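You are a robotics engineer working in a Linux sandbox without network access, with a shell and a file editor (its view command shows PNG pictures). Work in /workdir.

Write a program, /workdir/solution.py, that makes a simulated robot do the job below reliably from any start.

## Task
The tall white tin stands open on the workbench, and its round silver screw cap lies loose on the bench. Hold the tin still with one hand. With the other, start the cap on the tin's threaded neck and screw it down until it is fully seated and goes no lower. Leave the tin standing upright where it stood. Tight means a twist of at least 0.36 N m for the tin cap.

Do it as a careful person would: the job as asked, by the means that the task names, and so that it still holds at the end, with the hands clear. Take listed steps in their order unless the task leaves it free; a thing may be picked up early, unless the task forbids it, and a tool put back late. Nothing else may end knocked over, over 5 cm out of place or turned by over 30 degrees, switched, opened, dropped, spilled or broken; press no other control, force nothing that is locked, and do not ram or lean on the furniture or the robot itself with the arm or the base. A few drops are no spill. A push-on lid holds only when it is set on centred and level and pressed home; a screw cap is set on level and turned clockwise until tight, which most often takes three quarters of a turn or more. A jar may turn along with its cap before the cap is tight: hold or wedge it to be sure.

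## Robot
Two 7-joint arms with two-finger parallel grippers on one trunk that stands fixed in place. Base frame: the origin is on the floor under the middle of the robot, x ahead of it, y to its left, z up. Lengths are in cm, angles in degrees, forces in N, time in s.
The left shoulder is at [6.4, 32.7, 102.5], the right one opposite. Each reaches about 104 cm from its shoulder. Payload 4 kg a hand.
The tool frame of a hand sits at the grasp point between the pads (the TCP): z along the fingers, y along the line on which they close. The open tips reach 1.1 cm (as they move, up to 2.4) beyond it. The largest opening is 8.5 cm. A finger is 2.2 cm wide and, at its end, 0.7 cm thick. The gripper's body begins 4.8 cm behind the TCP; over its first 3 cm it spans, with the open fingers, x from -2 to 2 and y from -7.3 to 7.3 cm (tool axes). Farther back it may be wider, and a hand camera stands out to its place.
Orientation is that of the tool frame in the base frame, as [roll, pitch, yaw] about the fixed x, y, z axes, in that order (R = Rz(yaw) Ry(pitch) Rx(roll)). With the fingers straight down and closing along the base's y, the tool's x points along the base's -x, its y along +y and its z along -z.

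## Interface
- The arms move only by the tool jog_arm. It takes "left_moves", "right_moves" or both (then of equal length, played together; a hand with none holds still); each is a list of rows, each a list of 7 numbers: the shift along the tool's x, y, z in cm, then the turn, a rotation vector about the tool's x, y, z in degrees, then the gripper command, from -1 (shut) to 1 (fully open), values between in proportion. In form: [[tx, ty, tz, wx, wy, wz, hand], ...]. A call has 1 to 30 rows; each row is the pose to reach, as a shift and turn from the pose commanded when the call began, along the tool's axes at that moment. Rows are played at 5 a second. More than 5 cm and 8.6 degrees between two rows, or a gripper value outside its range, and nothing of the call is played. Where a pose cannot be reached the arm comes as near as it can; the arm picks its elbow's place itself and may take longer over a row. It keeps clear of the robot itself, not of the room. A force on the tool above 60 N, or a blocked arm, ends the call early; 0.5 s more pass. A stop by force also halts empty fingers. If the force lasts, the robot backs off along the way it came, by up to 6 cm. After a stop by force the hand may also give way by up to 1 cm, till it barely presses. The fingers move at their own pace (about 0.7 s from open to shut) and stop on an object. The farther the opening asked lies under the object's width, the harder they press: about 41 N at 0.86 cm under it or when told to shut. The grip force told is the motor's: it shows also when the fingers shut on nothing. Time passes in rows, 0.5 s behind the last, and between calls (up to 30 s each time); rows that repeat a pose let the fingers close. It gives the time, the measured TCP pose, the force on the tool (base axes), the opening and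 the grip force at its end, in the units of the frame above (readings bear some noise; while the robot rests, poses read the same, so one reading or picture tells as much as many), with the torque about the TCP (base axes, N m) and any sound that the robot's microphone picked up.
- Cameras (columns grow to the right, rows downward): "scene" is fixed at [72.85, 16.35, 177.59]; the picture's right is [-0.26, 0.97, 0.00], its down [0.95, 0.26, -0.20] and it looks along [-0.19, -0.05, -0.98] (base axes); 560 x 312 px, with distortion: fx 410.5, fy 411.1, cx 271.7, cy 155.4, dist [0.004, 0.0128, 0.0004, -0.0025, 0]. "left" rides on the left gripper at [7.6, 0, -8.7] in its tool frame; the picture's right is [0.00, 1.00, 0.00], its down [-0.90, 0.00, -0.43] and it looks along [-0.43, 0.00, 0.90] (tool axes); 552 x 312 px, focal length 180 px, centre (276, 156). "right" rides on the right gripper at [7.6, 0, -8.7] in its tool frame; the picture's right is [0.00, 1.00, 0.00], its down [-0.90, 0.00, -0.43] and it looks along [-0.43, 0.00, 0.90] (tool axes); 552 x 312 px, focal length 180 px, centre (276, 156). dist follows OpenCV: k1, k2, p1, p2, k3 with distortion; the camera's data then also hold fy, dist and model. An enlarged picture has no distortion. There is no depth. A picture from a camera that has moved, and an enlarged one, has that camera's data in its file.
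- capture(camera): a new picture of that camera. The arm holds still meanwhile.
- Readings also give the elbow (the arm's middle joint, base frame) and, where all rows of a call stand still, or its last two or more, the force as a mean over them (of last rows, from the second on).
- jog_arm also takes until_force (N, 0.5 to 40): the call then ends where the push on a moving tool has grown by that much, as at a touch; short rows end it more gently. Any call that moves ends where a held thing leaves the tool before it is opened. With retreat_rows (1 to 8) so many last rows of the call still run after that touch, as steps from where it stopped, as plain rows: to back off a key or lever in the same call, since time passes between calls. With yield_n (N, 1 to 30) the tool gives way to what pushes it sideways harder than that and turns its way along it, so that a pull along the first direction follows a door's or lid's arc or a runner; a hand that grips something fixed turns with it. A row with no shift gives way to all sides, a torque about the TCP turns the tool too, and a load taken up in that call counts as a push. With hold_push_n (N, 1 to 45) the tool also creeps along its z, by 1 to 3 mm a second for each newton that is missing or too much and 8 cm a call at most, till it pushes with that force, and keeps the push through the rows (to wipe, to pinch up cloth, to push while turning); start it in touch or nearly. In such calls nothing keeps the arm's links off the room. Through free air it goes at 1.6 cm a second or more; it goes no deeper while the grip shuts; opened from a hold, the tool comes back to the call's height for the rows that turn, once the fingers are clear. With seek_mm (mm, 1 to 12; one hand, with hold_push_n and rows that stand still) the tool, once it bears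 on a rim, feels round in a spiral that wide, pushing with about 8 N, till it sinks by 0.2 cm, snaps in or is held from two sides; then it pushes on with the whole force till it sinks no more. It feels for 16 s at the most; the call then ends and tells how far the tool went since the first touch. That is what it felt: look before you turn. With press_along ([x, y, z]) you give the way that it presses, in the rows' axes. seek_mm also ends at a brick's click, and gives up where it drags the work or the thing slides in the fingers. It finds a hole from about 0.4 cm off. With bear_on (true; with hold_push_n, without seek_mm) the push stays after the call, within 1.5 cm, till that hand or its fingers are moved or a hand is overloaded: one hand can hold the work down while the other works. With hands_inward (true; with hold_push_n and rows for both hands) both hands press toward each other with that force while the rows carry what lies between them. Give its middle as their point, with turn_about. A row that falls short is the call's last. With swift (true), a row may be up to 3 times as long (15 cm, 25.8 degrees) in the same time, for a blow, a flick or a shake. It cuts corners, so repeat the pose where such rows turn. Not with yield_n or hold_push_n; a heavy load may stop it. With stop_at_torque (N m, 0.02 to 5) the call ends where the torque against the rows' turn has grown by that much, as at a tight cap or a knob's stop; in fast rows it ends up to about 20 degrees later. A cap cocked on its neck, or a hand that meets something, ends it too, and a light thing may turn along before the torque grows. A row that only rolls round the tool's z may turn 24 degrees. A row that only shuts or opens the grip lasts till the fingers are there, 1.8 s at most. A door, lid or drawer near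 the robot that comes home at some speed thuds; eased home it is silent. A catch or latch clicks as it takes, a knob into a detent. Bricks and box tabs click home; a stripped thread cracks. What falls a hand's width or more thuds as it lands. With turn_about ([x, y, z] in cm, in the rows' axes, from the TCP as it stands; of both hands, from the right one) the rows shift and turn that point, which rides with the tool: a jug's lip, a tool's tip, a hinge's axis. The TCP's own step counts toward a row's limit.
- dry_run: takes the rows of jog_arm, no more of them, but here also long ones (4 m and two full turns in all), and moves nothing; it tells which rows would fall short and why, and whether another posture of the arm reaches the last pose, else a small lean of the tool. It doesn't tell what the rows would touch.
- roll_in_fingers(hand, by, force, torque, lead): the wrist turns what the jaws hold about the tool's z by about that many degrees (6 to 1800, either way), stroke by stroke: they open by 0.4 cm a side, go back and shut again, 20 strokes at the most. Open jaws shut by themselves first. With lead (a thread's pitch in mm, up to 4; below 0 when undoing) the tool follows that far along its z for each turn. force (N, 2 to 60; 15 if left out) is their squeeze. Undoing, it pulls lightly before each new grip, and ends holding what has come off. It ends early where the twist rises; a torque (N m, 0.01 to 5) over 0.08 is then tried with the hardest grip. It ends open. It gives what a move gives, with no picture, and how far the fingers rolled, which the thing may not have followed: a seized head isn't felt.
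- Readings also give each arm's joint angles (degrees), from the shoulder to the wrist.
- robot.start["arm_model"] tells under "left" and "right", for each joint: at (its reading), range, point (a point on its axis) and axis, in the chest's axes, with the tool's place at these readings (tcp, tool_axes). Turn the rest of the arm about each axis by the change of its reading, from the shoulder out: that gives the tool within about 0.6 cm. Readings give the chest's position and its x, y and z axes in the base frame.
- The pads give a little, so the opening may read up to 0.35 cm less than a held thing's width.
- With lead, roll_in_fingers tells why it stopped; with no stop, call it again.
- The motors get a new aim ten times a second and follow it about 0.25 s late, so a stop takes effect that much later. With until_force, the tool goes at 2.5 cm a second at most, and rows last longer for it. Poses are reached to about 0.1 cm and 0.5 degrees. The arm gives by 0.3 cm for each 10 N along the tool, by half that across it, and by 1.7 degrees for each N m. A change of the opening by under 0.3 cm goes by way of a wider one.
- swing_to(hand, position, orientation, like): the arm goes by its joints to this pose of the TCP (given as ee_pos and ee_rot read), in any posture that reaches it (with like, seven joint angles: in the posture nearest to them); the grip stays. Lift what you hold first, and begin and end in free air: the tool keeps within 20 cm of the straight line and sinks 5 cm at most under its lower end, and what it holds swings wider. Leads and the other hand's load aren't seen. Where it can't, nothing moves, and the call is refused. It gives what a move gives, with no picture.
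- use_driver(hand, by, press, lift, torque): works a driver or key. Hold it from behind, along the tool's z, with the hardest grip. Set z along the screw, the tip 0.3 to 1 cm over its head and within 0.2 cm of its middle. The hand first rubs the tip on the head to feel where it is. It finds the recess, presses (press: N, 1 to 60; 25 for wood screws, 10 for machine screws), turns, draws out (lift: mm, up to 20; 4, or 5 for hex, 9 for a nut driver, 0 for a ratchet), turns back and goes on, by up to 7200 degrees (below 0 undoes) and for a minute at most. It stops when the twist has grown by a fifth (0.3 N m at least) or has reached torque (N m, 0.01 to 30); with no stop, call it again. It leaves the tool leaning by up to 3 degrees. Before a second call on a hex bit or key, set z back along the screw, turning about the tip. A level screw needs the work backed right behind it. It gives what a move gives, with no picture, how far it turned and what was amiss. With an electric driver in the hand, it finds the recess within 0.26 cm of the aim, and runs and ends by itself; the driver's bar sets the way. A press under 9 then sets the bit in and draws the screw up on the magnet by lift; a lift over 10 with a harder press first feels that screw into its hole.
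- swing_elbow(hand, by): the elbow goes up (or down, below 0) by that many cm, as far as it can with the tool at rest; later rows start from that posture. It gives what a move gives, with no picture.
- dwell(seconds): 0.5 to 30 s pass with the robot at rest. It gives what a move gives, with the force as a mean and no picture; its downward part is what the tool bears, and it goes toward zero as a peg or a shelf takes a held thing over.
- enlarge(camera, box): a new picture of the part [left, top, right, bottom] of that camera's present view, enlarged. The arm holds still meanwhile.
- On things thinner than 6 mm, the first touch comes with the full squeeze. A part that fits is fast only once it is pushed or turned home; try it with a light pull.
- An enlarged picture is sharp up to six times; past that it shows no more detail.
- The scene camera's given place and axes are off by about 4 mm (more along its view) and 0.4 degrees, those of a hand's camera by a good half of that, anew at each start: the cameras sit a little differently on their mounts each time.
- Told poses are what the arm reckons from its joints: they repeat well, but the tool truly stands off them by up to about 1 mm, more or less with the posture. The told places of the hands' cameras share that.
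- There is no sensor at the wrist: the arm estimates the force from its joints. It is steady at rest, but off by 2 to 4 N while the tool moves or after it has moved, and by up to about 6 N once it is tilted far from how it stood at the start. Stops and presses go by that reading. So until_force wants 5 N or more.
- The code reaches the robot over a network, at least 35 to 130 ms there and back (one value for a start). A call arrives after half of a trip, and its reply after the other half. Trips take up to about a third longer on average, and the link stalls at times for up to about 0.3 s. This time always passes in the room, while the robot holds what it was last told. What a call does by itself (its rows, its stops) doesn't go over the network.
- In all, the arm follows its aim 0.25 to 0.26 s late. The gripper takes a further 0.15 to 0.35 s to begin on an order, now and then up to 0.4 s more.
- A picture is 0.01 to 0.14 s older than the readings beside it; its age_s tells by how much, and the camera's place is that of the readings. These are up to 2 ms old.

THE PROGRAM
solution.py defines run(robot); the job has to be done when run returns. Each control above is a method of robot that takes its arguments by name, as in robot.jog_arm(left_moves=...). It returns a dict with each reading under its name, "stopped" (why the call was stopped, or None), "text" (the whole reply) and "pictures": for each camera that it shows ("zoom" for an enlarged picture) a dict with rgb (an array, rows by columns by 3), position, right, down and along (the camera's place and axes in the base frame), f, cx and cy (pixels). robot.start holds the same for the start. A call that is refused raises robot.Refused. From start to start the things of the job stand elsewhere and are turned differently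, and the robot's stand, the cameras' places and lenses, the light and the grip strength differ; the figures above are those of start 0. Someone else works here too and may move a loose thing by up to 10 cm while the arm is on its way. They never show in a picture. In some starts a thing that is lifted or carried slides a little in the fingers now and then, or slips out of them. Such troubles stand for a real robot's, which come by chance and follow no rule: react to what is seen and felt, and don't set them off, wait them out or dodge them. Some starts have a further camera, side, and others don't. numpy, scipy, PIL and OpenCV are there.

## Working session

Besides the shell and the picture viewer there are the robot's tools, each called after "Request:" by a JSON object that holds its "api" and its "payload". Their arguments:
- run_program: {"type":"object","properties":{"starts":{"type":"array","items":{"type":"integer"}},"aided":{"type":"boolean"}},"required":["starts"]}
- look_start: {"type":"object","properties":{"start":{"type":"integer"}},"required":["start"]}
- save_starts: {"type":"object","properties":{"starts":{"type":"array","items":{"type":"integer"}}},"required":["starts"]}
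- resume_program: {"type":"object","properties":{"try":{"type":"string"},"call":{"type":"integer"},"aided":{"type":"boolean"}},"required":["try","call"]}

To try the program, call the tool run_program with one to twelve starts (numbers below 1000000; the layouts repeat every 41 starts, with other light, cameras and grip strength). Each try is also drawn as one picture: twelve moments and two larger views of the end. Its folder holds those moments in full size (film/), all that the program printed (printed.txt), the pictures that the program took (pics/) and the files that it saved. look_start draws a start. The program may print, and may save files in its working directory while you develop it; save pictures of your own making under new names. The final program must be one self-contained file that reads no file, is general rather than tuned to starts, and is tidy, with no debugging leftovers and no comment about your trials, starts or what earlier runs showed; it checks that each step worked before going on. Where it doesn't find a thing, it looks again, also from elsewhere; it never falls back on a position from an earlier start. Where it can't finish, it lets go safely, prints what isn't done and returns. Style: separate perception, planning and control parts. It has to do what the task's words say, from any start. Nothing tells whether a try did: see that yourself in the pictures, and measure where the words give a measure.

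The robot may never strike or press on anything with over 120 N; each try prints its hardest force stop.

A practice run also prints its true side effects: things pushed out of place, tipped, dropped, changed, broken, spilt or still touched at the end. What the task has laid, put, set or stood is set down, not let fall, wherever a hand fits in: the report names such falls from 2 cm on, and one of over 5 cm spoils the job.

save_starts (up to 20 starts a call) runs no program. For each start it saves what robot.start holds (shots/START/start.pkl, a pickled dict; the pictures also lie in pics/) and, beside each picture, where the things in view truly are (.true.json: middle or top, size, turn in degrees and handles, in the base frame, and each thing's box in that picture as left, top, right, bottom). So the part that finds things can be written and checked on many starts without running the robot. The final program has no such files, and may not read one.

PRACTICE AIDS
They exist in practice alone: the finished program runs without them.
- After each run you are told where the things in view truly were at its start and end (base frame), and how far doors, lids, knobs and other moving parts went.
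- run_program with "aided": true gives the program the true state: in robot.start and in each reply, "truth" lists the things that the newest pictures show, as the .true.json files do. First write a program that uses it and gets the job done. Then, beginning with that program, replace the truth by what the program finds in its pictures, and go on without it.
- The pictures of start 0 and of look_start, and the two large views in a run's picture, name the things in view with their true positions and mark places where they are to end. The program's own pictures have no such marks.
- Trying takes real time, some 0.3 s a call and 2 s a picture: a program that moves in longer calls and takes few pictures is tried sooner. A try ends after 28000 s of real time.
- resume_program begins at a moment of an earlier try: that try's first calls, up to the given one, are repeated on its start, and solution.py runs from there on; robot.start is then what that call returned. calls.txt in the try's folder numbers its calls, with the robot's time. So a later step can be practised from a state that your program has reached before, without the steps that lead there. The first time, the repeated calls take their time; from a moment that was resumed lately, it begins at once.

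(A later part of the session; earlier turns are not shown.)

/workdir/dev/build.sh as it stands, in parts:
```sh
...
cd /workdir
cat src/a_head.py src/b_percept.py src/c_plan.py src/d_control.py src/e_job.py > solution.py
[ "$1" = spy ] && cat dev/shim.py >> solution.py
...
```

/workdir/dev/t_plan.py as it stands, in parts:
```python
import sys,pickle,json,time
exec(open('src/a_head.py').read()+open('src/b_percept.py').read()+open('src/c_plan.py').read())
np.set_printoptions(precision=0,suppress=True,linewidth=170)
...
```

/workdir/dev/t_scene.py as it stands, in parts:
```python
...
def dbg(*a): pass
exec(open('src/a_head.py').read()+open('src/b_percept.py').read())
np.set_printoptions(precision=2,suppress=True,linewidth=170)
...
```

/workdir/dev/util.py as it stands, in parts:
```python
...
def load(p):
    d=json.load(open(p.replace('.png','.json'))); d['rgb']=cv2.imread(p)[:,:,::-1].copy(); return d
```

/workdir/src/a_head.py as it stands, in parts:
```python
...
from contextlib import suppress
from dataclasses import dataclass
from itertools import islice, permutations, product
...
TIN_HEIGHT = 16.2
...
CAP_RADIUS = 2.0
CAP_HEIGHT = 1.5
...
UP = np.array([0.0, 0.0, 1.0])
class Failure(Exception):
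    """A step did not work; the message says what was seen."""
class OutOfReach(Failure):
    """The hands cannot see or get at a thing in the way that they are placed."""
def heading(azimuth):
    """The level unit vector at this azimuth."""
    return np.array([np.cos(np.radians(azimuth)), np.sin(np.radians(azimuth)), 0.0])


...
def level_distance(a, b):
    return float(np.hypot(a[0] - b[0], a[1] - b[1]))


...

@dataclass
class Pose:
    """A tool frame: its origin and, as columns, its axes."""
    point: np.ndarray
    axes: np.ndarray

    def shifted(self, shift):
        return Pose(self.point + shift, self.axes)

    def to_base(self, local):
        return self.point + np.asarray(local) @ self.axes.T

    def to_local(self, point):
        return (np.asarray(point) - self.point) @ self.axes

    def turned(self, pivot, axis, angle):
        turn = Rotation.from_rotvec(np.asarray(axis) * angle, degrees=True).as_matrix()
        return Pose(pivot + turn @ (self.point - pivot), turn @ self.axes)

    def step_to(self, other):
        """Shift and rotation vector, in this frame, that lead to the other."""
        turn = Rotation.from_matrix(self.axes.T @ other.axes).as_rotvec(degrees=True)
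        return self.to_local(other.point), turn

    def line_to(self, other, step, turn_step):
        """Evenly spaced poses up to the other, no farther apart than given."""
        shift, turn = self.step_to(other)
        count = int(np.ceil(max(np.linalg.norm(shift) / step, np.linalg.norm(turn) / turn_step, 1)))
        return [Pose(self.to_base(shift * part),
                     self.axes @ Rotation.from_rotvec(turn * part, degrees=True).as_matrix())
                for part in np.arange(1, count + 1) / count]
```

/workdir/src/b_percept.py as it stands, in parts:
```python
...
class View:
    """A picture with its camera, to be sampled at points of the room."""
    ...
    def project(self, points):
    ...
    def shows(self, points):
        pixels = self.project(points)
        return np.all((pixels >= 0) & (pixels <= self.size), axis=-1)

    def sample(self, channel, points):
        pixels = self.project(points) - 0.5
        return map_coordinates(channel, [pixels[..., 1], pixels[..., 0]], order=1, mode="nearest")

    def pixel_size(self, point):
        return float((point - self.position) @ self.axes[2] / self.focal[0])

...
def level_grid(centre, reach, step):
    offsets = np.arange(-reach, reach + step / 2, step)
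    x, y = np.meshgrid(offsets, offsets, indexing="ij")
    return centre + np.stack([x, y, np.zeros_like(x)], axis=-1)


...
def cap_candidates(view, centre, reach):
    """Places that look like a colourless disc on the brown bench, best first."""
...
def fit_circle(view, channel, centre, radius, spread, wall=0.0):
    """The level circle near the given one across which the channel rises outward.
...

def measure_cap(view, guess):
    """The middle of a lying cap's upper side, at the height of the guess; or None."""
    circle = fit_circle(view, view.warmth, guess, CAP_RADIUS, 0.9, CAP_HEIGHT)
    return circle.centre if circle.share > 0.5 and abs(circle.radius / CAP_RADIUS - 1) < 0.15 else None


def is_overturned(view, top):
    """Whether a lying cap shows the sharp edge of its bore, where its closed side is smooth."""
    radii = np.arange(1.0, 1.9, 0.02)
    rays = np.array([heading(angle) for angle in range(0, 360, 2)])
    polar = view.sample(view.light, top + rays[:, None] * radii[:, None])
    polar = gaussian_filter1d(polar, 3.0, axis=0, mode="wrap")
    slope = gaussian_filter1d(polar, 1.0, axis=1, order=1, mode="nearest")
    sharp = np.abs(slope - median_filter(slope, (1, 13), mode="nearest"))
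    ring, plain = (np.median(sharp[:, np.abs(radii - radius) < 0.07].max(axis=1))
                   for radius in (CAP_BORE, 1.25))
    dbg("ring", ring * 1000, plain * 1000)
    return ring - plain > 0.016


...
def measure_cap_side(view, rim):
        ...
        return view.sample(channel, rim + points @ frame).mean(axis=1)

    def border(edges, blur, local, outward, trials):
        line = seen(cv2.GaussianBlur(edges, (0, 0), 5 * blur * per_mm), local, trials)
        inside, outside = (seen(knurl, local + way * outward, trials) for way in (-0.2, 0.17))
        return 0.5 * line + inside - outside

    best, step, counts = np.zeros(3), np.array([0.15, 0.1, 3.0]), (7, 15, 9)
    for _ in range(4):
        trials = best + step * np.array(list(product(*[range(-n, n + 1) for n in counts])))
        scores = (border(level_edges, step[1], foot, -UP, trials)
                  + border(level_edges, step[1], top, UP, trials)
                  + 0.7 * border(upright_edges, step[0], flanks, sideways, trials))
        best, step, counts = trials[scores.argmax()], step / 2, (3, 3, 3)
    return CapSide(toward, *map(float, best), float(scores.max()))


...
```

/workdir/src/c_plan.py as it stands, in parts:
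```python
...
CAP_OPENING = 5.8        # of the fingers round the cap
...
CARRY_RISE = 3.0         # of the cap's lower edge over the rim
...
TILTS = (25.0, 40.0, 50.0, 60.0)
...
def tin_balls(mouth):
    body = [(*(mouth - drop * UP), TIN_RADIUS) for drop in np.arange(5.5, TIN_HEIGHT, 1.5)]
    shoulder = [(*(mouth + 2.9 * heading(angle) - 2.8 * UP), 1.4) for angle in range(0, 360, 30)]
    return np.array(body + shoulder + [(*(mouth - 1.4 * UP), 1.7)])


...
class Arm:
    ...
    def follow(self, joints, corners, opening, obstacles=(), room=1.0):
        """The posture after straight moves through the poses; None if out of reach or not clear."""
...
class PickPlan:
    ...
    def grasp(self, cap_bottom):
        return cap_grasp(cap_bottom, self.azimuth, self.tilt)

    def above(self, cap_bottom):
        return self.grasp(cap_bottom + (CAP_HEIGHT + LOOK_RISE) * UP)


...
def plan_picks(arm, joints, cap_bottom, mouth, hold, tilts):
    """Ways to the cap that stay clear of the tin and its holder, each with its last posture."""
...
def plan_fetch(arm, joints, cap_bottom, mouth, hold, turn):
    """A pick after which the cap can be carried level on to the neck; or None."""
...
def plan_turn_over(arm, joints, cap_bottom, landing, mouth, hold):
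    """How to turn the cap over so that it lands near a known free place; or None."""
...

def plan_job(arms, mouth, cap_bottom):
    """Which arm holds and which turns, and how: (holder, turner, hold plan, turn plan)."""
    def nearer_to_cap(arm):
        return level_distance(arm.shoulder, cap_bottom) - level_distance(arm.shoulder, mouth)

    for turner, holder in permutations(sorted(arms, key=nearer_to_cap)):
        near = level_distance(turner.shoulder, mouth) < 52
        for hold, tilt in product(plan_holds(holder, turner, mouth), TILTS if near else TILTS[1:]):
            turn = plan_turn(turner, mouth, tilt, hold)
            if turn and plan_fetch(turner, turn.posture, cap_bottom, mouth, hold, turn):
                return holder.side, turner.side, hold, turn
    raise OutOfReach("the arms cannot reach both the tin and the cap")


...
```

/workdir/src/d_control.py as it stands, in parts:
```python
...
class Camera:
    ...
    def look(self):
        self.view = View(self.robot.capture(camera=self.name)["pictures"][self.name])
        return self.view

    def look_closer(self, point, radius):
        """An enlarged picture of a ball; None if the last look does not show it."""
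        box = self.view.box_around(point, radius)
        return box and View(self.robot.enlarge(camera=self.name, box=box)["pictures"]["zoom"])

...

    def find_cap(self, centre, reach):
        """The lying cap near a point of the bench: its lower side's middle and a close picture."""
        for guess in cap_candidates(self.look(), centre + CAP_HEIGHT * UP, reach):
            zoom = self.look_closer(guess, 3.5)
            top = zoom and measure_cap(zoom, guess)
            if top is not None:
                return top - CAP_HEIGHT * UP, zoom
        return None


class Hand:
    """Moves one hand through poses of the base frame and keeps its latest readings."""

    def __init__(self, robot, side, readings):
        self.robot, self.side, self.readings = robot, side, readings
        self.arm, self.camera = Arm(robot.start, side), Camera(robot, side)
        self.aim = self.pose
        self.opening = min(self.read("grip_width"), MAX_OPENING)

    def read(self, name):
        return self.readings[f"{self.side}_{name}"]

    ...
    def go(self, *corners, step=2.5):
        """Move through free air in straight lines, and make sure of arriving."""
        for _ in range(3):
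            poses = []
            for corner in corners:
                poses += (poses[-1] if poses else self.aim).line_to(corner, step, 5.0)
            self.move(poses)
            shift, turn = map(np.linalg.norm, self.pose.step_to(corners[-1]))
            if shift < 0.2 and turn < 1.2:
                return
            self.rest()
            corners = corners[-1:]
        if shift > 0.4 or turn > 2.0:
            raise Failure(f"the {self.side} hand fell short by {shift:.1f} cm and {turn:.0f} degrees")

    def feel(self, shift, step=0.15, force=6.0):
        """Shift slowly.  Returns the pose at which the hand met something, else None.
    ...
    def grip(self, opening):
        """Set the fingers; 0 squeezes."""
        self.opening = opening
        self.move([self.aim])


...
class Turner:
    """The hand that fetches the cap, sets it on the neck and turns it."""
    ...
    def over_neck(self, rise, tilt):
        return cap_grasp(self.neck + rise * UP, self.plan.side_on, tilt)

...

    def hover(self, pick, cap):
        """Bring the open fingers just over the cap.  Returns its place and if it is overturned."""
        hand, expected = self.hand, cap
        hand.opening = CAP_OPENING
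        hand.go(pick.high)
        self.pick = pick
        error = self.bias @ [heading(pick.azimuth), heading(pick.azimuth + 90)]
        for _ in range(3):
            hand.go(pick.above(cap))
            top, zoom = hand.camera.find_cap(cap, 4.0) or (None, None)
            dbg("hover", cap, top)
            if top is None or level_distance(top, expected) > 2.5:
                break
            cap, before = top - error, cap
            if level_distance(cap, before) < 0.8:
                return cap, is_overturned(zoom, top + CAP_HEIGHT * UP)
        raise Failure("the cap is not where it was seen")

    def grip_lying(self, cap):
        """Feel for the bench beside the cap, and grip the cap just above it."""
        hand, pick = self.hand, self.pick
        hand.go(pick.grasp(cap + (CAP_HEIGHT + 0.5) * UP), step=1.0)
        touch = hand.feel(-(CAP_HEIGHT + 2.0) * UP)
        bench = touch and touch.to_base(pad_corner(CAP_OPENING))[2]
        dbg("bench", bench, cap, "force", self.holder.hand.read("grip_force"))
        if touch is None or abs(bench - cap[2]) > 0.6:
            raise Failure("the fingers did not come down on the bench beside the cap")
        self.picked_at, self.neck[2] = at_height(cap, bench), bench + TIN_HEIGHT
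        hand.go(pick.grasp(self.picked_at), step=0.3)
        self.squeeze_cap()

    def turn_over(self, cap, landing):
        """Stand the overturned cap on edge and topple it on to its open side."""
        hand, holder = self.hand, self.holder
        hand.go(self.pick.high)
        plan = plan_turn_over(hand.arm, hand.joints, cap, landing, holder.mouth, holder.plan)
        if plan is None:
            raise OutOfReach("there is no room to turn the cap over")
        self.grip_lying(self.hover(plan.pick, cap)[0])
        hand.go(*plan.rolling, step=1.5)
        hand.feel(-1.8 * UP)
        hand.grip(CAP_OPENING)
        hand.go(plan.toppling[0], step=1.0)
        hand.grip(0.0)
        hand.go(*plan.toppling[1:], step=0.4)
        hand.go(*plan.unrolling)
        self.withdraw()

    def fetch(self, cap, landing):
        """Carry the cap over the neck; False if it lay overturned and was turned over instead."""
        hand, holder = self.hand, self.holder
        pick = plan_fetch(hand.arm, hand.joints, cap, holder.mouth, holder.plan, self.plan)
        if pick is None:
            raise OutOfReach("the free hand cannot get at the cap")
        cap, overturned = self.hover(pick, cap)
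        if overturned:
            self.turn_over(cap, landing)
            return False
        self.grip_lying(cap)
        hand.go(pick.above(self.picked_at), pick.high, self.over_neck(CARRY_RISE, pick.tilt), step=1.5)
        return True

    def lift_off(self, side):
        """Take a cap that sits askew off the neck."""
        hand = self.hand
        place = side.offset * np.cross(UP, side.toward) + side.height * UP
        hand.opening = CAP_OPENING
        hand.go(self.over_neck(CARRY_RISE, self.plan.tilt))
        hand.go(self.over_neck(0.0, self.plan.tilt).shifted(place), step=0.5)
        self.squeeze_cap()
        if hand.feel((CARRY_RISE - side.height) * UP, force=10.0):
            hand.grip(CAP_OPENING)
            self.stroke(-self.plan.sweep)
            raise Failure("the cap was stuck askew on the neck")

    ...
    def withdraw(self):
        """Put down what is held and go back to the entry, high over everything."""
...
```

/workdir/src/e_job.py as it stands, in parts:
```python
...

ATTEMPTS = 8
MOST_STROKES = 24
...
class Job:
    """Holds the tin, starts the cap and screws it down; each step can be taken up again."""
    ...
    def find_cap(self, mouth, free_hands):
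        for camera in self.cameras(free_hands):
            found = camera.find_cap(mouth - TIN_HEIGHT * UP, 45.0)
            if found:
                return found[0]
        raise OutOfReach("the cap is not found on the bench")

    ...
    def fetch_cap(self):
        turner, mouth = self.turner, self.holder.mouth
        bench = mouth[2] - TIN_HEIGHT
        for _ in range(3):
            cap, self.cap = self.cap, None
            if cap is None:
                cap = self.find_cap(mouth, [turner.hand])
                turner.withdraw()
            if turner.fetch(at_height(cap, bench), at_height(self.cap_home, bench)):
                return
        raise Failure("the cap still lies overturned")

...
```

```bash
cd /workdir && sed -n '100,135p' runs/020_start8/spy.txt | cut -c1-110; ls runs/020_start8/pics | grep png | sed -n '100,150p' | tr '\n' ' '; cat dev/lib.py dev/mont.py
```

```text
100 jog_arm {} right 173.3 [79.77, -0.68, 85.6] [-153.4, -40.5, -10.7] 5.8 [19.7, 54.4, -4.8, 76.5, -13.1, 2.3
101 dwell {'seconds': 0.5}  174.4 [79.77, -0.68, 85.6] [-153.4, -40.5, -10.7] 5.8 [19.7, 54.4, -4.8, 76.5, -13
102 jog_arm {} right 176.4 [79.77, -0.65, 89.42] [-153.4, -40.5, -10.7] 5.8 [20.8, 50.9, -2.9, 75.5, -13.5, 6.
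103 jog_arm {} right 178.8 [78.61, 1.43, 99.71] [179.8, -50.0, 25.7] 5.8 [25.5, 42.5, 0.5, 73.7, -1.9, 13.8, 1
104 jog_arm {} right 180.9 [78.57, 1.49, 111.48] [179.8, -50.0, 25.7] 5.8 [25.8, 37.3, 1.1, 61.0, -1.6, 31.7, 
105 swing_to {'hand': 'right'} right 183.0 [55.55, 1.56, 111.47] [179.9, -40.1, 34.8] 5.8 [33.3, 14.0, -2.0, 9
106 dwell {'seconds': 0.5}  184.1 [55.64, 1.6, 111.45] [179.9, -40.0, 34.7] 5.8 [33.2, 14.2, -2.1, 90.8, 1.4, 
107 enlarge {'camera': 'left', 'box': [151, 0, 408, 145]}        [('mould', [67.5, 9.6, 86.1], -45.0, 0), ('ti
108 capture {'camera': 'scene'}        [('mould', [67.5, 9.6, 86.1], -45.0, 0), ('tin c', [80.1, -0.6, 80.0], 
109 enlarge {'camera': 'scene', 'box': [143, 221, 237, 273]}        [('mould', [67.5, 9.6, 86.1], -45.0, 0), (
110 capture {'camera': 'left'}        [('mould', [67.5, 9.5, 86.1], -45.0, 0), ('tin c', [80.1, -0.6, 80.0], 1
111 enlarge {'camera': 'left', 'box': [21, 143, 113, 195]}        [('mould', [67.5, 9.5, 86.1], -45.0, 0), ('t
112 capture {'camera': 'right'}        [('mould', [67.5, 9.5, 86.1], -45.0, 0), ('tin c', [80.1, -0.6, 80.0], 
113 enlarge {'camera': 'right', 'box': [291, 100, 383, 152]}        [('mould', [67.5, 9.5, 86.1], -45.0, 0), (
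114 enlarge {'camera': 'right', 'box': [274, 0, 366, 52]}        [('mould', [67.5, 9.5, 86.1], -45.0, 0), ('ti
115 enlarge {'camera': 'right', 'box': [145, 89, 237, 141]}        [('mould', [67.5, 9.5, 86.1], -45.0, 0), ('
116 jog_arm {} right 187.7 [55.59, 1.57, 118.52] [179.9, -40.0, 34.7] 5.8 [33.1, 12.6, -2.3, 79.7, 1.1, 47.7, 
117 swing_to {'hand': 'right'} right 190.3 [48.01, -33.02, 118.5] [-179.9, -15.1, 0.0] 5.8 [11.0, 3.5, 12.5, 7
118 dwell {'seconds': 0.5}  191.4 [48.02, -33.01, 118.5] [-180.0, -15.0, 0.1] 5.8 [11.1, 3.6, 12.4, 79.3, -1.1
119 capture {'camera': 'right'}        [('mould', [67.5, 9.5, 86.1], -45.0, 0), ('tin c', [80.1, -0.6, 80.0], 
120 enlarge {'camera': 'right', 'box': [65, 150, 157, 202]}        [('mould', [67.5, 9.5, 86.1], -45.0, 0), ('
121 enlarge {'camera': 'right', 'box': [89, 0, 181, 52]}        [('mould', [67.5, 9.5, 86.1], -45.0, 0), ('tin
122 enlarge {'camera': 'right', 'box': [104, 137, 196, 189]}        [('mould', [67.5, 9.5, 86.1], -45.0, 0), (
123 capture {'camera': 'scene'}        [('mould', [67.5, 9.6, 86.1], -45.0, 0), ('tin c', [80.1, -0.6, 80.0], 
124 enlarge {'camera': 'scene', 'box': [143, 221, 237, 273]}        [('mould', [67.5, 9.5, 86.1], -45.0, 0), (
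125 swing_to {'hand': 'right'} right 195.0 [38.15, -60.01, 118.43] [-179.7, -15.0, -40.3] 5.8 [-20.3, 3.4, 22.
126 dwell {'seconds': 0.5}  196.1 [38.19, -59.97, 118.44] [-179.8, -15.1, -40.2] 5.8 [-20.2, 3.4, 22.0, 79.8, 
127 capture {'camera': 'right'}        [('mould', [67.5, 9.6, 86.1], -45.0, 0), ('tin c', [80.1, -0.6, 80.0], 
128 enlarge {'camera': 'right', 'box': [55, 116, 147, 168]}        [('mould', [67.5, 9.6, 86.1], -45.0, 0), ('
129 enlarge {'camera': 'right', 'box': [48, 61, 140, 113]}        [('mould', [67.5, 9.6, 86.1], -45.0, 0), ('t
130 enlarge {'camera': 'right', 'box': [0, 142, 92, 194]}        [('mould', [67.5, 9.6, 86.1], -45.0, 0), ('ti
131 capture {'camera': 'scene'}        [('mould', [67.5, 9.6, 86.1], -45.0, 0), ('tin c', [80.1, -0.6, 80.0], 
132 enlarge {'camera': 'scene', 'box': [143, 221, 237, 273]}        [('mould', [67.5, 9.6, 86.1], -45.0, 0), (
133 swing_to {'hand': 'right'} right 200.6 [44.09, -15.19, 118.52] [-180.0, -14.8, 25.2] 5.8 [36.2, 3.8, 12.6,
134 dwell {'seconds': 0.5}  201.7 [44.1, -15.23, 118.52] [-179.9, -14.8, 25.1] 5.8 [36.1, 3.8, 12.6, 79.1, -1.
135 capture {'camera': 'right'}        [('mould', [67.5, 9.6, 86.1], -45.0, 0), ('tin c', [80.1, -0.6, 80.0], 
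226_scene.png 227_zoom.png 228_left.png 229_right.png 230_zoom.png 231_zoom.png 232_zoom.png 235_left.png 236_zoom.png 237_scene.png 238_zoom.png 241_left.png 242_scene.png 243_zoom.png 246_left.png 247_scene.png 248_zoom.png 252_right.png 253_zoom.png 254_zoom.png 255_zoom.png 256_scene.png 257_zoom.png 260_right.png 261_zoom.png 262_zoom.png 263_zoom.png 264_scene.png 265_zoom.png 268_right.png 269_zoom.png 270_scene.png 271_zoom.png 275_scene.png 276_zoom.png 277_scene.png 278_zoom.png 279_left.png 280_right.png 281_zoom.png 282_zoom.png 283_zoom.png 286_left.png 287_zoom.png 288_scene.png 289_zoom.png 290_zoom.png 293_left.png 294_scene.png 295_zoom.png 298_left.png import numpy as np, pickle, cv2
from scipy.spatial.transform import Rotation as Rot
np.set_printoptions(precision=2,suppress=True,linewidth=150)
def rot(axis, ang):
    x,y,z=axis; c,s=np.cos(ang),np.sin(ang); C=1-c
    return np.array([[c+x*x*C,x*y*C-z*s,x*z*C+y*s],[y*x*C+z*s,c+y*y*C,y*z*C-x*s],[z*x*C-y*s,z*y*C+x*s,c+z*z*C]])
class Arm:
    def __init__(s, start, side):
        m=start['arm_model'][side]
        s.at=np.radians(m['at']); s.lim=np.radians(m['range'])
        c=np.array(start['chest position']); A=np.array(start['chest axes']).T
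        s.pts=np.array(m['point'])@A.T+c
        ax=np.array(m['axis'])@A.T; s.ax=ax/np.linalg.norm(ax,axis=1)[:,None]
        s.tcp=A@np.array(m['tcp'])+c
        s.R0=Rot.from_matrix(A@np.array(m['tool_axes']).T).as_matrix()
    def fk(s,q):
        R=np.eye(3); t=np.zeros(3); P=np.empty((7,3)); A=np.empty((7,3))
        for i in range(7):
            P[i]=R@s.pts[i]+t; A[i]=R@s.ax[i]
            R=R@rot(s.ax[i],q[i]-s.at[i]); t=P[i]-R@s.pts[i]
        return R@s.tcp+t, R@s.R0, P, A
    def ik(s,p,R,q):
        q=np.array(q,float)
        for it in range(80):
            p0,R0,P,A=s.fk(q)
            e=np.r_[(p-p0)/30,Rot.from_matrix(R@R0.T).as_rotvec()]
            if np.linalg.norm(e)<1e-4: return q
            J=np.vstack([np.cross(A,p0-P).T/30,A.T])
            dq=J.T@np.linalg.solve(J@J.T+0.003*np.eye(6),e)
            dq*=min(1,0.4/np.abs(dq).max())
            q=np.clip(q+dq,s.lim[:,0],s.lim[:,1])
        return None
def frame(psi,tilt): return Rot.from_euler('xyz',[180,-tilt,psi],degrees=True).as_matrix()
class Bot:
    def __init__(s,robot):
        s.r=robot; s.last=dict(robot.start); s.grip={'left':1.0,'right':1.0}; s.n=0
    def call(s,name,show=True,**k):
        r=getattr(s.r,name)(**k)
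        s.last.update({a:b for a,b in r.items() if a!='pictures'})
        s.n+=1
        if show:
            side=k.get('hand') or ('left' if 'left_moves' in k else 'right')
            std=('left_','right_','chest','clock','text','truth','pictures')
            print(s.n,name,{a:b for a,b in k.items() if 'moves' not in a and a not in('like','position')},'t',r.get('clock'),{a:b for a,b in r.items() if not a.startswith(std) and b is not None and 'joints allow' not in a})
            if side+'_ee_pos' in r:
                for sd in (['left','right'] if show=='both' else [side]):
                    print('    ',sd,r[sd+'_ee_pos'],r[sd+'_ee_rot'],'F',r[sd+'_wrist_force'],'M',r[sd+'_moment'],'w',r[sd+'_grip_width'],r[sd+'_grip_force'])
                extra=[l for l in r['text'].split('\n') if not l.startswith(std) and 'joints allow' not in l]
                if extra: print('     TEXT',extra)
        return r
    def pose(s,side):
        return np.array(s.last[side+'_ee_pos']),Rot.from_euler('xyz',s.last[side+'_ee_rot'],degrees=True).as_matrix()
    def rows(s,side,p,R,step=3,ang=6,grip=None,hold=0):
        p0,R0=s.pose(side)
        if R is None: R=R0
        if grip is not None: s.grip[side]=grip
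        d=R0.T@(np.array(p)-p0); w=Rot.from_matrix(R0.T@R).as_rotvec(degrees=True)
        n=int(max(1,np.ceil(np.linalg.norm(d)/step),np.ceil(np.linalg.norm(w)/ang)))
        rows=[[*(d*k/n),*(w*k/n),s.grip[side]] for k in range(1,n+1)]
        return [[float(x) for x in r] for r in rows+[rows[-1]]*hold]
    def move(s,side,p,R=None,step=3,ang=6,grip=None,hold=0,show=True,**k):
        return s.call('jog_arm',show,**{side+'_moves':s.rows(side,p,R,step,ang,grip,hold)},**k)
    def save(s,name,r):
        pickle.dump({k:v for k,v in r.items()},open(name+'.pkl','wb'))
import sys,cv2,numpy as np
# usage: mont.py out cols scale files...
out,cols,sc=sys.argv[1],int(sys.argv[2]),float(sys.argv[3])
ims=[]
for f in sys.argv[4:]:
    im=cv2.imread(f); im=cv2.resize(im,(int(552*sc),int(312*sc)),interpolation=cv2.INTER_CUBIC)
    cv2.putText(im,'/'.join(f.split('/')[-3:]).replace('/pics','').replace('.png',''),(3,12),0,0.4,(0,255,255),1); ims.append(im)
while len(ims)%cols: ims.append(np.zeros_like(ims[0]))
cv2.imwrite(out,np.vstack([np.hstack(ims[j:j+cols]) for j in range(0,len(ims),cols)]))
```

```bash
cd /workdir && P=runs/020_start8/pics; python3 dev/mont.py dev/t.png 3 0.75 $P/227_zoom.png $P/230_zoom.png $P/231_zoom.png $P/232_zoom.png $P/236_zoom.png $P/253_zoom.png $P/254_zoom.png $P/255_zoom.png $P/261_zoom.png $P/262_zoom.png $P/263_zoom.png $P/269_zoom.png
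```

```text
(no output)
```

View /workdir/dev/t.png

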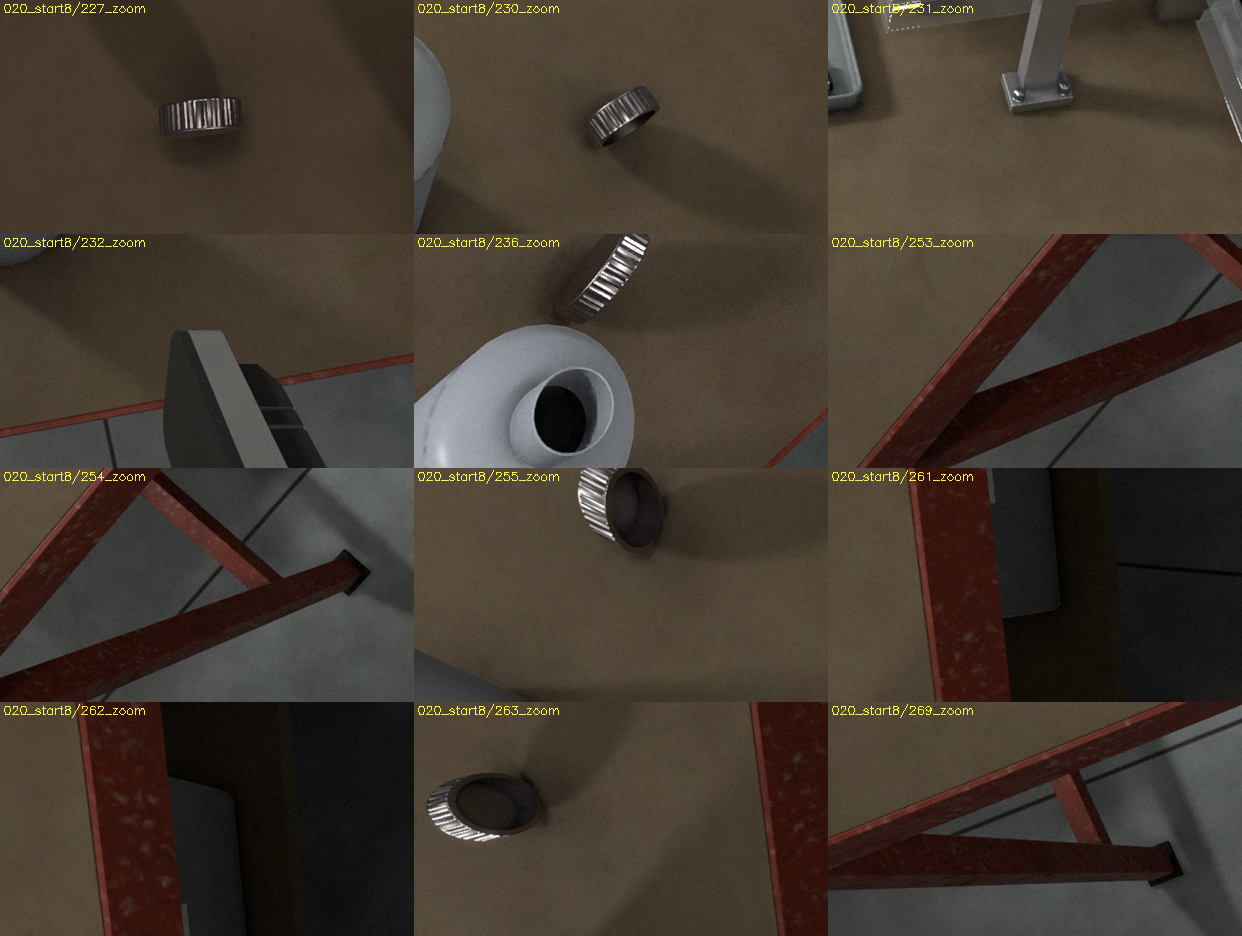

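```bash
cd /workdir && cp -r src dev/src_022 && python3 - <<'E'
p='src/b_percept.py'
s=open(p).read()
old=s[s.index('def measure_cap(view, guess):'):s.index('def is_overturned')]
new='''@dataclass
class LooseCap:
    foot: np.ndarray     # the point of the bench under its middle
    overturned: bool = False
    axis: float = None   # the azimuth of its axis, if it stands on edge


def measure_lying_cap(view, guess):
    """A cap that lies flat with its upper side near the guess, or None."""
    circle = fit_circle(view, view.warmth, guess, CAP_RADIUS, 0.9, CAP_HEIGHT)
    if circle.share > 0.5 and abs(circle.radius / CAP_RADIUS - 1) < 0.15:
        return LooseCap(circle.centre - CAP_HEIGHT * UP, is_overturned(view, circle.centre))
    return None


def measure_standing_cap(view, guess):
    """A cap that stands on edge near the guess, known by the ribs along its axis; or None."""
    per_mm = 0.1 / view.pixel_size(guess)
    slopes = np.gradient(cv2.GaussianBlur(view.light, (0, 0), 0.15 * per_mm))
    middles = level_grid(guess + (CAP_RADIUS - CAP_HEIGHT) * UP, 2.4, 0.15).reshape(-1, 1, 1, 3)
    fits = []
    for azimuth in range(0, 180, 6):
        axis = heading(azimuth)
        facing = np.cross(axis, np.cross(view.position - guess, axis))
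        spokes = Rotation.from_rotvec(np.outer(range(-65, 66, 10), axis), degrees=True).apply(
            CAP_RADIUS * facing / np.linalg.norm(facing))
        rib = view.project(guess + axis) - view.project(guess)
        across, along = (np.tanh(3 * per_mm * np.abs(x * slopes[1] + y * slopes[0]) / np.hypot(x, y))
                         for x, y in ((rib[1], -rib[0]), rib))
        ribbed = cv2.GaussianBlur(across - along, (0, 0), per_mm)
        lanes = middles + spokes + np.array([-1.2, -0.45, 0.0, 0.45, 1.2])[:, None, None] * axis
        means = view.sample(ribbed, lanes).mean(axis=2)
        scores = means[:, 1:4].mean(axis=1) - means[:, [0, 4]].max(axis=1).clip(0)
        fits.append((scores.max(), azimuth, middles[scores.argmax(), 0, 0]))
    score, azimuth, middle = max(fits)
    dbg("standing", score, azimuth, middle)
    return LooseCap(middle - CAP_RADIUS * UP, axis=azimuth) if score > 0.25 else None


'''
s=s.replace(old,new)
open(p,'w').write(s)

p='src/c_plan.py'
s=open(p).read()
s=s.replace('''def plan_job(arms''','''def plan_topple(arm, joints, cap, landing, mouth, hold):
    """A pick and the moves that push a standing cap over, toward a known free place; or None."""
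    obstacles = np.vstack([tin_balls(mouth), hold.balls])
    ways = sorted((heading(cap.axis), -heading(cap.axis)), key=lambda way: way @ (cap.foot - landing))
    for (pick, _), way in product(islice(plan_picks(arm, joints, cap.foot, mouth, hold, TILTS), 6), ways):
        moves = [pick.grasp(cap.foot + along * way + z * UP)
                 for along, z in ((-4.0, 7.0), (-4.0, 2.4), (2.0, 3.4), (2.0, 7.0))]
        if arm.follow(joints, [pick.high] + moves, 0.0, obstacles, 0.3) is not None:
            return pick, moves
    return None


def plan_job(arms''')
open(p,'w').write(s)

p='src/d_control.py'
s=open(p).read()
old=s[s.index('    def find_cap(self, centre, reach):'):s.index('class Hand:')]
new='''    def find_cap(self, centre, reach):
        """The loose cap near a point of the bench, or None."""
        for guess in cap_candidates(self.look(), centre + CAP_HEIGHT * UP, reach):
            zoom = self.look_closer(guess, 3.5)
            cap = zoom and (measure_lying_cap(zoom, guess) or measure_standing_cap(zoom, guess))
            if cap:
                return cap
        return None


'''
s=s.replace(old,new)
old=s[s.index('    def hover(self, pick, cap):'):s.index('    def grip_lying')]
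new='''    def hover(self, pick, place):
        """Bring the open fingers just over the loose cap.  Returns it as it is seen from there."""
        hand, expected = self.hand, place
        hand.opening = CAP_OPENING
        hand.go(pick.high)
        self.pick = pick
        error = self.bias @ [heading(pick.azimuth), heading(pick.azimuth + 90)]
        for _ in range(3):
            hand.go(pick.above(place))
            cap = hand.camera.find_cap(place, 4.0)
            dbg("hover", place, cap)
            if cap is None or level_distance(cap.foot, expected) > 2.5:
                break
            place, before = cap.foot - error, place
            if level_distance(place, before) < 0.8:
                return replace(cap, foot=place)
        raise Failure("the cap is not where it was seen")

'''
s=s.replace(old,new)
s=s.replace('self.grip_lying(self.hover(plan.pick, cap)[0])','self.grip_lying(self.hover(plan.pick, cap).foot)')
old=s[s.index('    def fetch(self, cap, landing):'):s.index('    def lift_off')]
new='''    def topple(self, cap, landing):
        """Push a cap that stands on edge over with the shut fingers."""
        hand, holder = self.hand, self.holder
        hand.go(self.pick.high)
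        plan = plan_topple(hand.arm, hand.joints, cap, landing, holder.mouth, holder.plan)
        if plan is None:
            raise OutOfReach("there is no room to lay the cap flat")
        self.pick, moves = plan
        hand.go(self.pick.high, moves[0])
        hand.grip(0.0)
        hand.go(*moves[1:], step=0.4)
        self.withdraw()

    def fetch(self, place, landing):
        """Carry the cap over the neck; False if it lay the wrong way up and was tipped instead."""
        hand, holder = self.hand, self.holder
        pick = plan_fetch(hand.arm, hand.joints, place, holder.mouth, holder.plan, self.plan)
        if pick is None:
            raise OutOfReach("the free hand cannot get at the cap")
        cap = self.hover(pick, place)
        if cap.axis is not None:
            self.topple(cap, landing)
        elif cap.overturned:
            self.turn_over(cap.foot, landing)
        else:
            self.grip_lying(cap.foot)
            hand.go(pick.above(self.picked_at), pick.high, self.over_neck(CARRY_RISE, pick.tilt), step=1.5)
        return self.has_cap

'''
s=s.replace(old,new)
open(p,'w').write(s)

p='src/e_job.py'
s=open(p).read()
s=s.replace('''            found = camera.find_cap(mouth - TIN_HEIGHT * UP, 45.0)
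            if found:
                return found[0]''','''            cap = camera.find_cap(mouth - TIN_HEIGHT * UP, 45.0)
            if cap:
                return cap.foot''')
s=s.replace('''        for _ in range(3):
            cap, self.cap = self.cap, None''','''        for _ in range(4):
            cap, self.cap = self.cap, None''')
s=s.replace('the cap still lies overturned','the cap still lies the wrong way up')
s=s.replace('ATTEMPTS = 8','ATTEMPTS = 12')
open(p,'w').write(s)
p='src/a_head.py'
s=open(p).read()
s=s.replace('from dataclasses import dataclass','from dataclasses import dataclass, replace')
open(p,'w').write(s)
E
cat dev/util.py; cat runs/020_start8/pics/227_zoom.json; cat dev/t_scene.py | head -30
```

```text
import json,cv2,numpy as np
def load(p):
    d=json.load(open(p.replace('.png','.json'))); d['rgb']=cv2.imread(p)[:,:,::-1].copy(); return d
{"position": [67.6, 14.25, 176.95], "right": [-0.8454, 0.5342, 0.0], "down": [0.5151, 0.8151, -0.265], "along": [-0.1416, -0.2241, -0.9642], "f": 2550.7, "cx": 765.6, "cy": -392.2, "age_s": 0.064}import sys,pickle,json,time
def dbg(*a): pass
exec(open('src/a_head.py').read()+open('src/b_percept.py').read())
np.set_printoptions(precision=2,suppress=True,linewidth=170)
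for i in range(40):
    s=pickle.load(open(f'shots/{i}/start.pkl','rb'))
    t=json.load(open(f'shots/{i}/pics/000_scene.true.json'))['things'][0]
    tin=np.array([*t['centre'][:2],94.2]); a=np.radians(t['yaw']+90)
    cap=tin+[-0.5*np.cos(a)+16*np.sin(a),-0.5*np.sin(a)-16*np.cos(a),-14.7]
    v=View(s['pictures']['scene']); t0=time.time()
    c=tin_candidates(v,np.array([60,0,94.]),70)
    m=measure_mouth(v,c[0]) if c else None
    cc=cap_candidates(v,at_height(tin,79.5),50)
    print(i,len(c),[round(level_distance((v.position+(p-v.position)*(94.2-v.position[2])/(p[2]-v.position[2])),tin),1) for p in c],None if m is None else v.position+(m.centre-v.position)*1.5/m.radius-tin,'cap',[round(level_distance(p,cap),1) for p in cc],'%.1fs'%(time.time()-t0))
```

```bash
cd /workdir && cat > dev/t_stand.py <<'E'
import sys,glob,time,re
sys.path.insert(0,'dev')
from util import load
log=[]
def dbg(*a): log.append(a)
exec(open('src/a_head.py').read()+open('src/b_percept.py').read())
np.set_printoptions(precision=2,suppress=True,linewidth=170)
run=sys.argv[1]; first=int(sys.argv[2]); last=int(sys.argv[3])
for f in sorted(glob.glob(f'runs/{run}/pics/*.png')):
    n=int(f.split('/')[-1][:3])
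    if n<first or n>last or 'zoom' in f: continue
    v=View(load(f))
    cands=cap_candidates(v,np.array([67.5,9.5,79.5]),45)
    for k,g in enumerate(cands):
        z=glob.glob(f'runs/{run}/pics/{n+1+k:03d}_zoom.png')
        if not z: break
        zv=View(load(z[0]))
        if not zv.shows(g): continue
        t=time.time(); log.clear()
        a=measure_lying_cap(zv,g); b=measure_standing_cap(zv,g)
        print(f.split('/')[-1],k,g,'lying' if a else '',[x[1:] for x in log if x[0]=='standing'],'%.1fs'%(time.time()-t))
E
python3 dev/t_stand.py 020_start8 100 280
```

```text
104_right.png 0 [79.25  1.75 79.5 ] lying [(np.float64(0.0947157994149097), 126, array([79.55,  1.9 , 80.  ]))] 0.5s
109_right.png 0 [79.25  1.75 79.5 ] lying [(np.float64(0.10077427363471597), 138, array([79.4,  1.9, 80. ]))] 0.5s
129_scene.png 0 [79.75  0.   79.5 ]  [(np.float64(0.4846302360589959), 66, array([80.35, -0.3 , 80.  ]))] 0.4s
131_left.png 0 [106.5   21.75  79.5 ]  [(np.float64(0.07688856695872452), 78, array([108.9,  19.5,  80. ]))] 0.4s
133_right.png 0 [80.75 -0.5  79.5 ]  [(np.float64(0.3794977142427436), 66, array([80.45, -0.65, 80.  ]))] 0.4s
133_right.png 1 [108.5   21.75  79.5 ]  [(np.float64(0.07885813637141605), 60, array([108.2,  21.9,  80. ]))] 0.4s
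133_right.png 2 [61.75 33.25 79.5 ]  [(np.float64(0.065058103929456), 120, array([61.15, 32.2 , 80.  ]))] 0.4s
140_right.png 0 [38.  14.  79.5]  [(np.float64(0.056164421372074405), 126, array([40.25, 15.5 , 80.  ]))] 0.4s
144_scene.png 0 [79.75  0.   79.5 ]  [(np.float64(0.4953273426131534), 66, array([80.35, -0.3 , 80.  ]))] 0.4s
148_right.png 0 [ 69.25 -23.    79.5 ]  [(np.float64(0.03692981771479946), 66, array([ 69.85, -22.25,  80.  ]))] 0.4s
148_right.png 1 [ 79.25 -32.75  79.5 ]  [(np.float64(0.048655118221385074), 24, array([ 79.4 , -32.75,  80.  ]))] 0.4s
148_right.png 2 [81.    2.25 79.5 ]  [(np.float64(0.08723361562644034), 66, array([82.05, -0.15, 80.  ]))] 0.4s
152_scene.png 0 [79.75  0.   79.5 ]  [(np.float64(0.4825071349853052), 66, array([80.35, -0.3 , 80.  ]))] 0.4s
156_right.png 0 [39.5  13.75 79.5 ]  [(np.float64(0.07418597021888833), 36, array([39.95, 11.65, 80.  ]))] 0.4s
158_scene.png 0 [79.75  0.   79.5 ]  [(np.float64(0.4795041757412139), 66, array([80.2 , -0.15, 80.  ]))] 0.4s
170_scene.png 0 [79.75  0.   79.5 ]  [(np.float64(0.47040162940345376), 66, array([80.2 , -0.15, 80.  ]))] 0.4s
176_right.png 0 [80.25 -0.25 79.5 ]  [(np.float64(0.38054685164838703), 66, array([80.4, -0.7, 80. ]))] 0.4s
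176_right.png 1 [108.5   21.75  79.5 ]  [(np.float64(0.08122905359335424), 54, array([107.75,  21.6 ,  80.  ]))] 0.4s
176_right.png 2 [51.   24.25 79.5 ]  [(np.float64(0.07047349884664048), 96, array([51.15, 22.45, 80.  ]))] 0.4s
185_scene.png 0 [79.75  0.   79.5 ]  [(np.float64(0.47167850233820463), 66, array([80.2 , -0.15, 80.  ]))] 0.4s
185_scene.png 1 [35.5 38.5 79.5]  [(np.float64(0.07810318924872929), 132, array([33.7, 38.5, 80. ]))] 0.4s
191_scene.png 0 [79.75  0.   79.5 ]  [(np.float64(0.4794259691155518), 66, array([80.2 , -0.15, 80.  ]))] 0.4s
196_scene.png 0 [79.75  0.   79.5 ]  [(np.float64(0.4699299510015511), 66, array([80.2 , -0.15, 80.  ]))] 0.4s
201_right.png 0 [38.  14.  79.5]  [(np.float64(0.06584547241272082), 126, array([38.9 , 13.55, 80.  ]))] 0.4s
201_right.png 1 [42.   2.5 79.5]  [(np.float64(0.07399299102087416), 126, array([40.5,  1.3, 80. ]))] 0.5s
201_right.png 2 [80.25  0.75 79.5 ]  [(np.float64(0.38337039357638814), 66, array([80.1, -0.6, 80. ]))] 0.5s
205_scene.png 0 [79.75  0.   79.5 ]  [(np.float64(0.46920282033623867), 66, array([80.2 , -0.15, 80.  ]))] 0.4s
209_right.png 0 [ 69.25 -23.    79.5 ]  [(np.float64(0.05436376315376475), 72, array([ 69.55, -22.7 ,  80.  ]))] 0.4s
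209_right.png 1 [ 79.25 -32.75  79.5 ]  [(np.float64(0.049220860187893845), 18, array([ 79.4 , -32.75,  80.  ]))] 0.5s
209_right.png 2 [81.25  2.25 79.5 ]  [(np.float64(0.07565377760966371), 66, array([82.15, -0.15, 80.  ]))] 0.4s
213_scene.png 0 [80.25 -0.25 79.5 ]  [(np.float64(0.47637612506080973), 66, array([80.4 , -0.25, 80.  ]))] 0.4s
217_right.png 0 [39.5  13.75 79.5 ]  [(np.float64(0.06785646122379435), 36, array([39.95, 11.65, 80.  ]))] 0.4s
219_scene.png 0 [79.75  0.   79.5 ]  [(np.float64(0.46836934189292506), 66, array([80.2 , -0.15, 80.  ]))] 0.4s
226_scene.png 0 [79.75  0.   79.5 ]  [(np.float64(0.4825122837730958), 66, array([80.2 , -0.15, 80.  ]))] 0.4s
229_right.png 0 [80.5 -0.5 79.5]  [(np.float64(0.3646530507099071), 66, array([80.05, -0.5 , 80.  ]))] 0.3s
229_right.png 1 [108.5   21.75  79.5 ]  [(np.float64(0.07303931149940024), 60, array([108.2,  21.9,  80. ]))] 0.3s
235_left.png 0 [80.25 -1.75 79.5 ]  [(np.float64(0.40834153082412256), 66, array([80.25, -0.85, 80.  ]))] 0.4s
237_scene.png 0 [80.5 -0.5 79.5]  [(np.float64(0.4734154569664899), 66, array([80.2, -0.2, 80. ]))] 0.4s
242_scene.png 0 [79.75  0.   79.5 ]  [(np.float64(0.4770225966781142), 66, array([80.2 , -0.15, 80.  ]))] 0.4s
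247_scene.png 0 [80.25 -0.25 79.5 ]  [(np.float64(0.4807885550283902), 66, array([80.4 , -0.25, 80.  ]))] 0.4s
252_right.png 0 [38.25 13.75 79.5 ]  [(np.float64(0.05891311550556208), 102, array([36.45, 14.8 , 80.  ]))] 0.4s
252_right.png 1 [42.   2.5 79.5]  [(np.float64(0.07236362575093429), 126, array([40.5,  1.3, 80. ]))] 0.4s
252_right.png 2 [79.75 -0.25 79.5 ]  [(np.float64(0.38756929496599873), 66, array([80.05, -0.55, 80.  ]))] 0.4s
256_scene.png 0 [79.75  0.   79.5 ]  [(np.float64(0.4723717984750758), 66, array([80.2 , -0.15, 80.  ]))] 0.4s
260_right.png 0 [ 69.25 -23.25  79.5 ]  [(np.float64(0.0393838334387465), 72, array([ 69.55, -22.8 ,  80.  ]))] 0.4s
260_right.png 1 [ 79.25 -33.    79.5 ]  [(np.float64(0.05253493659502523), 18, array([ 79.7, -32.7,  80. ]))] 0.4s
260_right.png 2 [81.    2.25 79.5 ]  [(np.float64(0.07121215268978708), 66, array([82.2 , -0.15, 80.  ]))] 0.4s
264_scene.png 0 [79.75  0.   79.5 ]  [(np.float64(0.4632370726517286), 66, array([80.2 , -0.15, 80.  ]))] 0.4s
268_right.png 0 [39.5  13.75 79.5 ]  [(np.float64(0.07521435240206145), 36, array([39.95, 11.8 , 80.  ]))] 0.4s
270_scene.png 0 [79.75  0.   79.5 ]  [(np.float64(0.46951141442732897), 66, array([80.2 , -0.15, 80.  ]))] 0.4s
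277_scene.png 0 [79.75  0.   79.5 ]  [(np.float64(0.4827230062727338), 66, array([80.2 , -0.15, 80.  ]))] 0.4s
280_right.png 2 [67.25 54.25 79.5 ]  [(np.float64(0.06839213577689567), 144, array([64.85, 52.45, 80.  ]))] 0.4s
```

```bash
cd /workdir && sed -i 's/if score > 0.25 else None/if score > 0.22 else None/' src/b_percept.py && cat > dev/x_edge.py <<'E'


# dev test: stand the cap on edge first
_case = {}
_f = Turner.fetch
def _fetch(self, place, landing):
    if _case:
        return _f(self, place, landing)
    _case['x'] = 1
    hand, holder = self.hand, self.holder
    rng = np.random.default_rng(int(abs(self.neck[0] * 100 + self.neck[1] * 1000)))
    plan = plan_turn_over(hand.arm, hand.joints, place, landing, holder.mouth, holder.plan)
    self.grip_lying(self.hover(plan.pick, place).foot)
    hand.go(*plan.rolling, step=1.5)
    stand = hand.aim.to_base(plan.pick.grasp(place).to_local(place + CAP_HEIGHT / 2 * UP))
    obstacles = np.vstack([tin_balls(holder.mouth), holder.plan.balls])
    back = hand.aim
    for extra in np.array([70, 55, 40, 25, 10, 0]) * rng.choice([-1, 1]):
        t = back.turned(stand, UP, extra)
        if hand.arm.follow(hand.joints, [t, t.shifted(-UP), t.shifted(5 * UP), back.shifted(5 * UP)], CAP_OPENING, obstacles, 0.5) is not None:
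            break
    print('EXTRA', extra)
    hand.go(t)
    hand.feel(-1.8 * UP)
    hand.grip(CAP_OPENING)
    hand.go(t.shifted(5 * UP), back.shifted(5 * UP))
    hand.go(*plan.unrolling)
    self.withdraw()
    return False
Turner.fetch = _fetch
def _sd(self):
    print('would screw down')
Job.screw_down = _sd
E
cat src/a_head.py src/b_percept.py src/c_plan.py src/d_control.py src/e_job.py dev/x_edge.py dev/shim.py > solution.py && python3 -m py_compile solution.py
```

```text
(no output)
```

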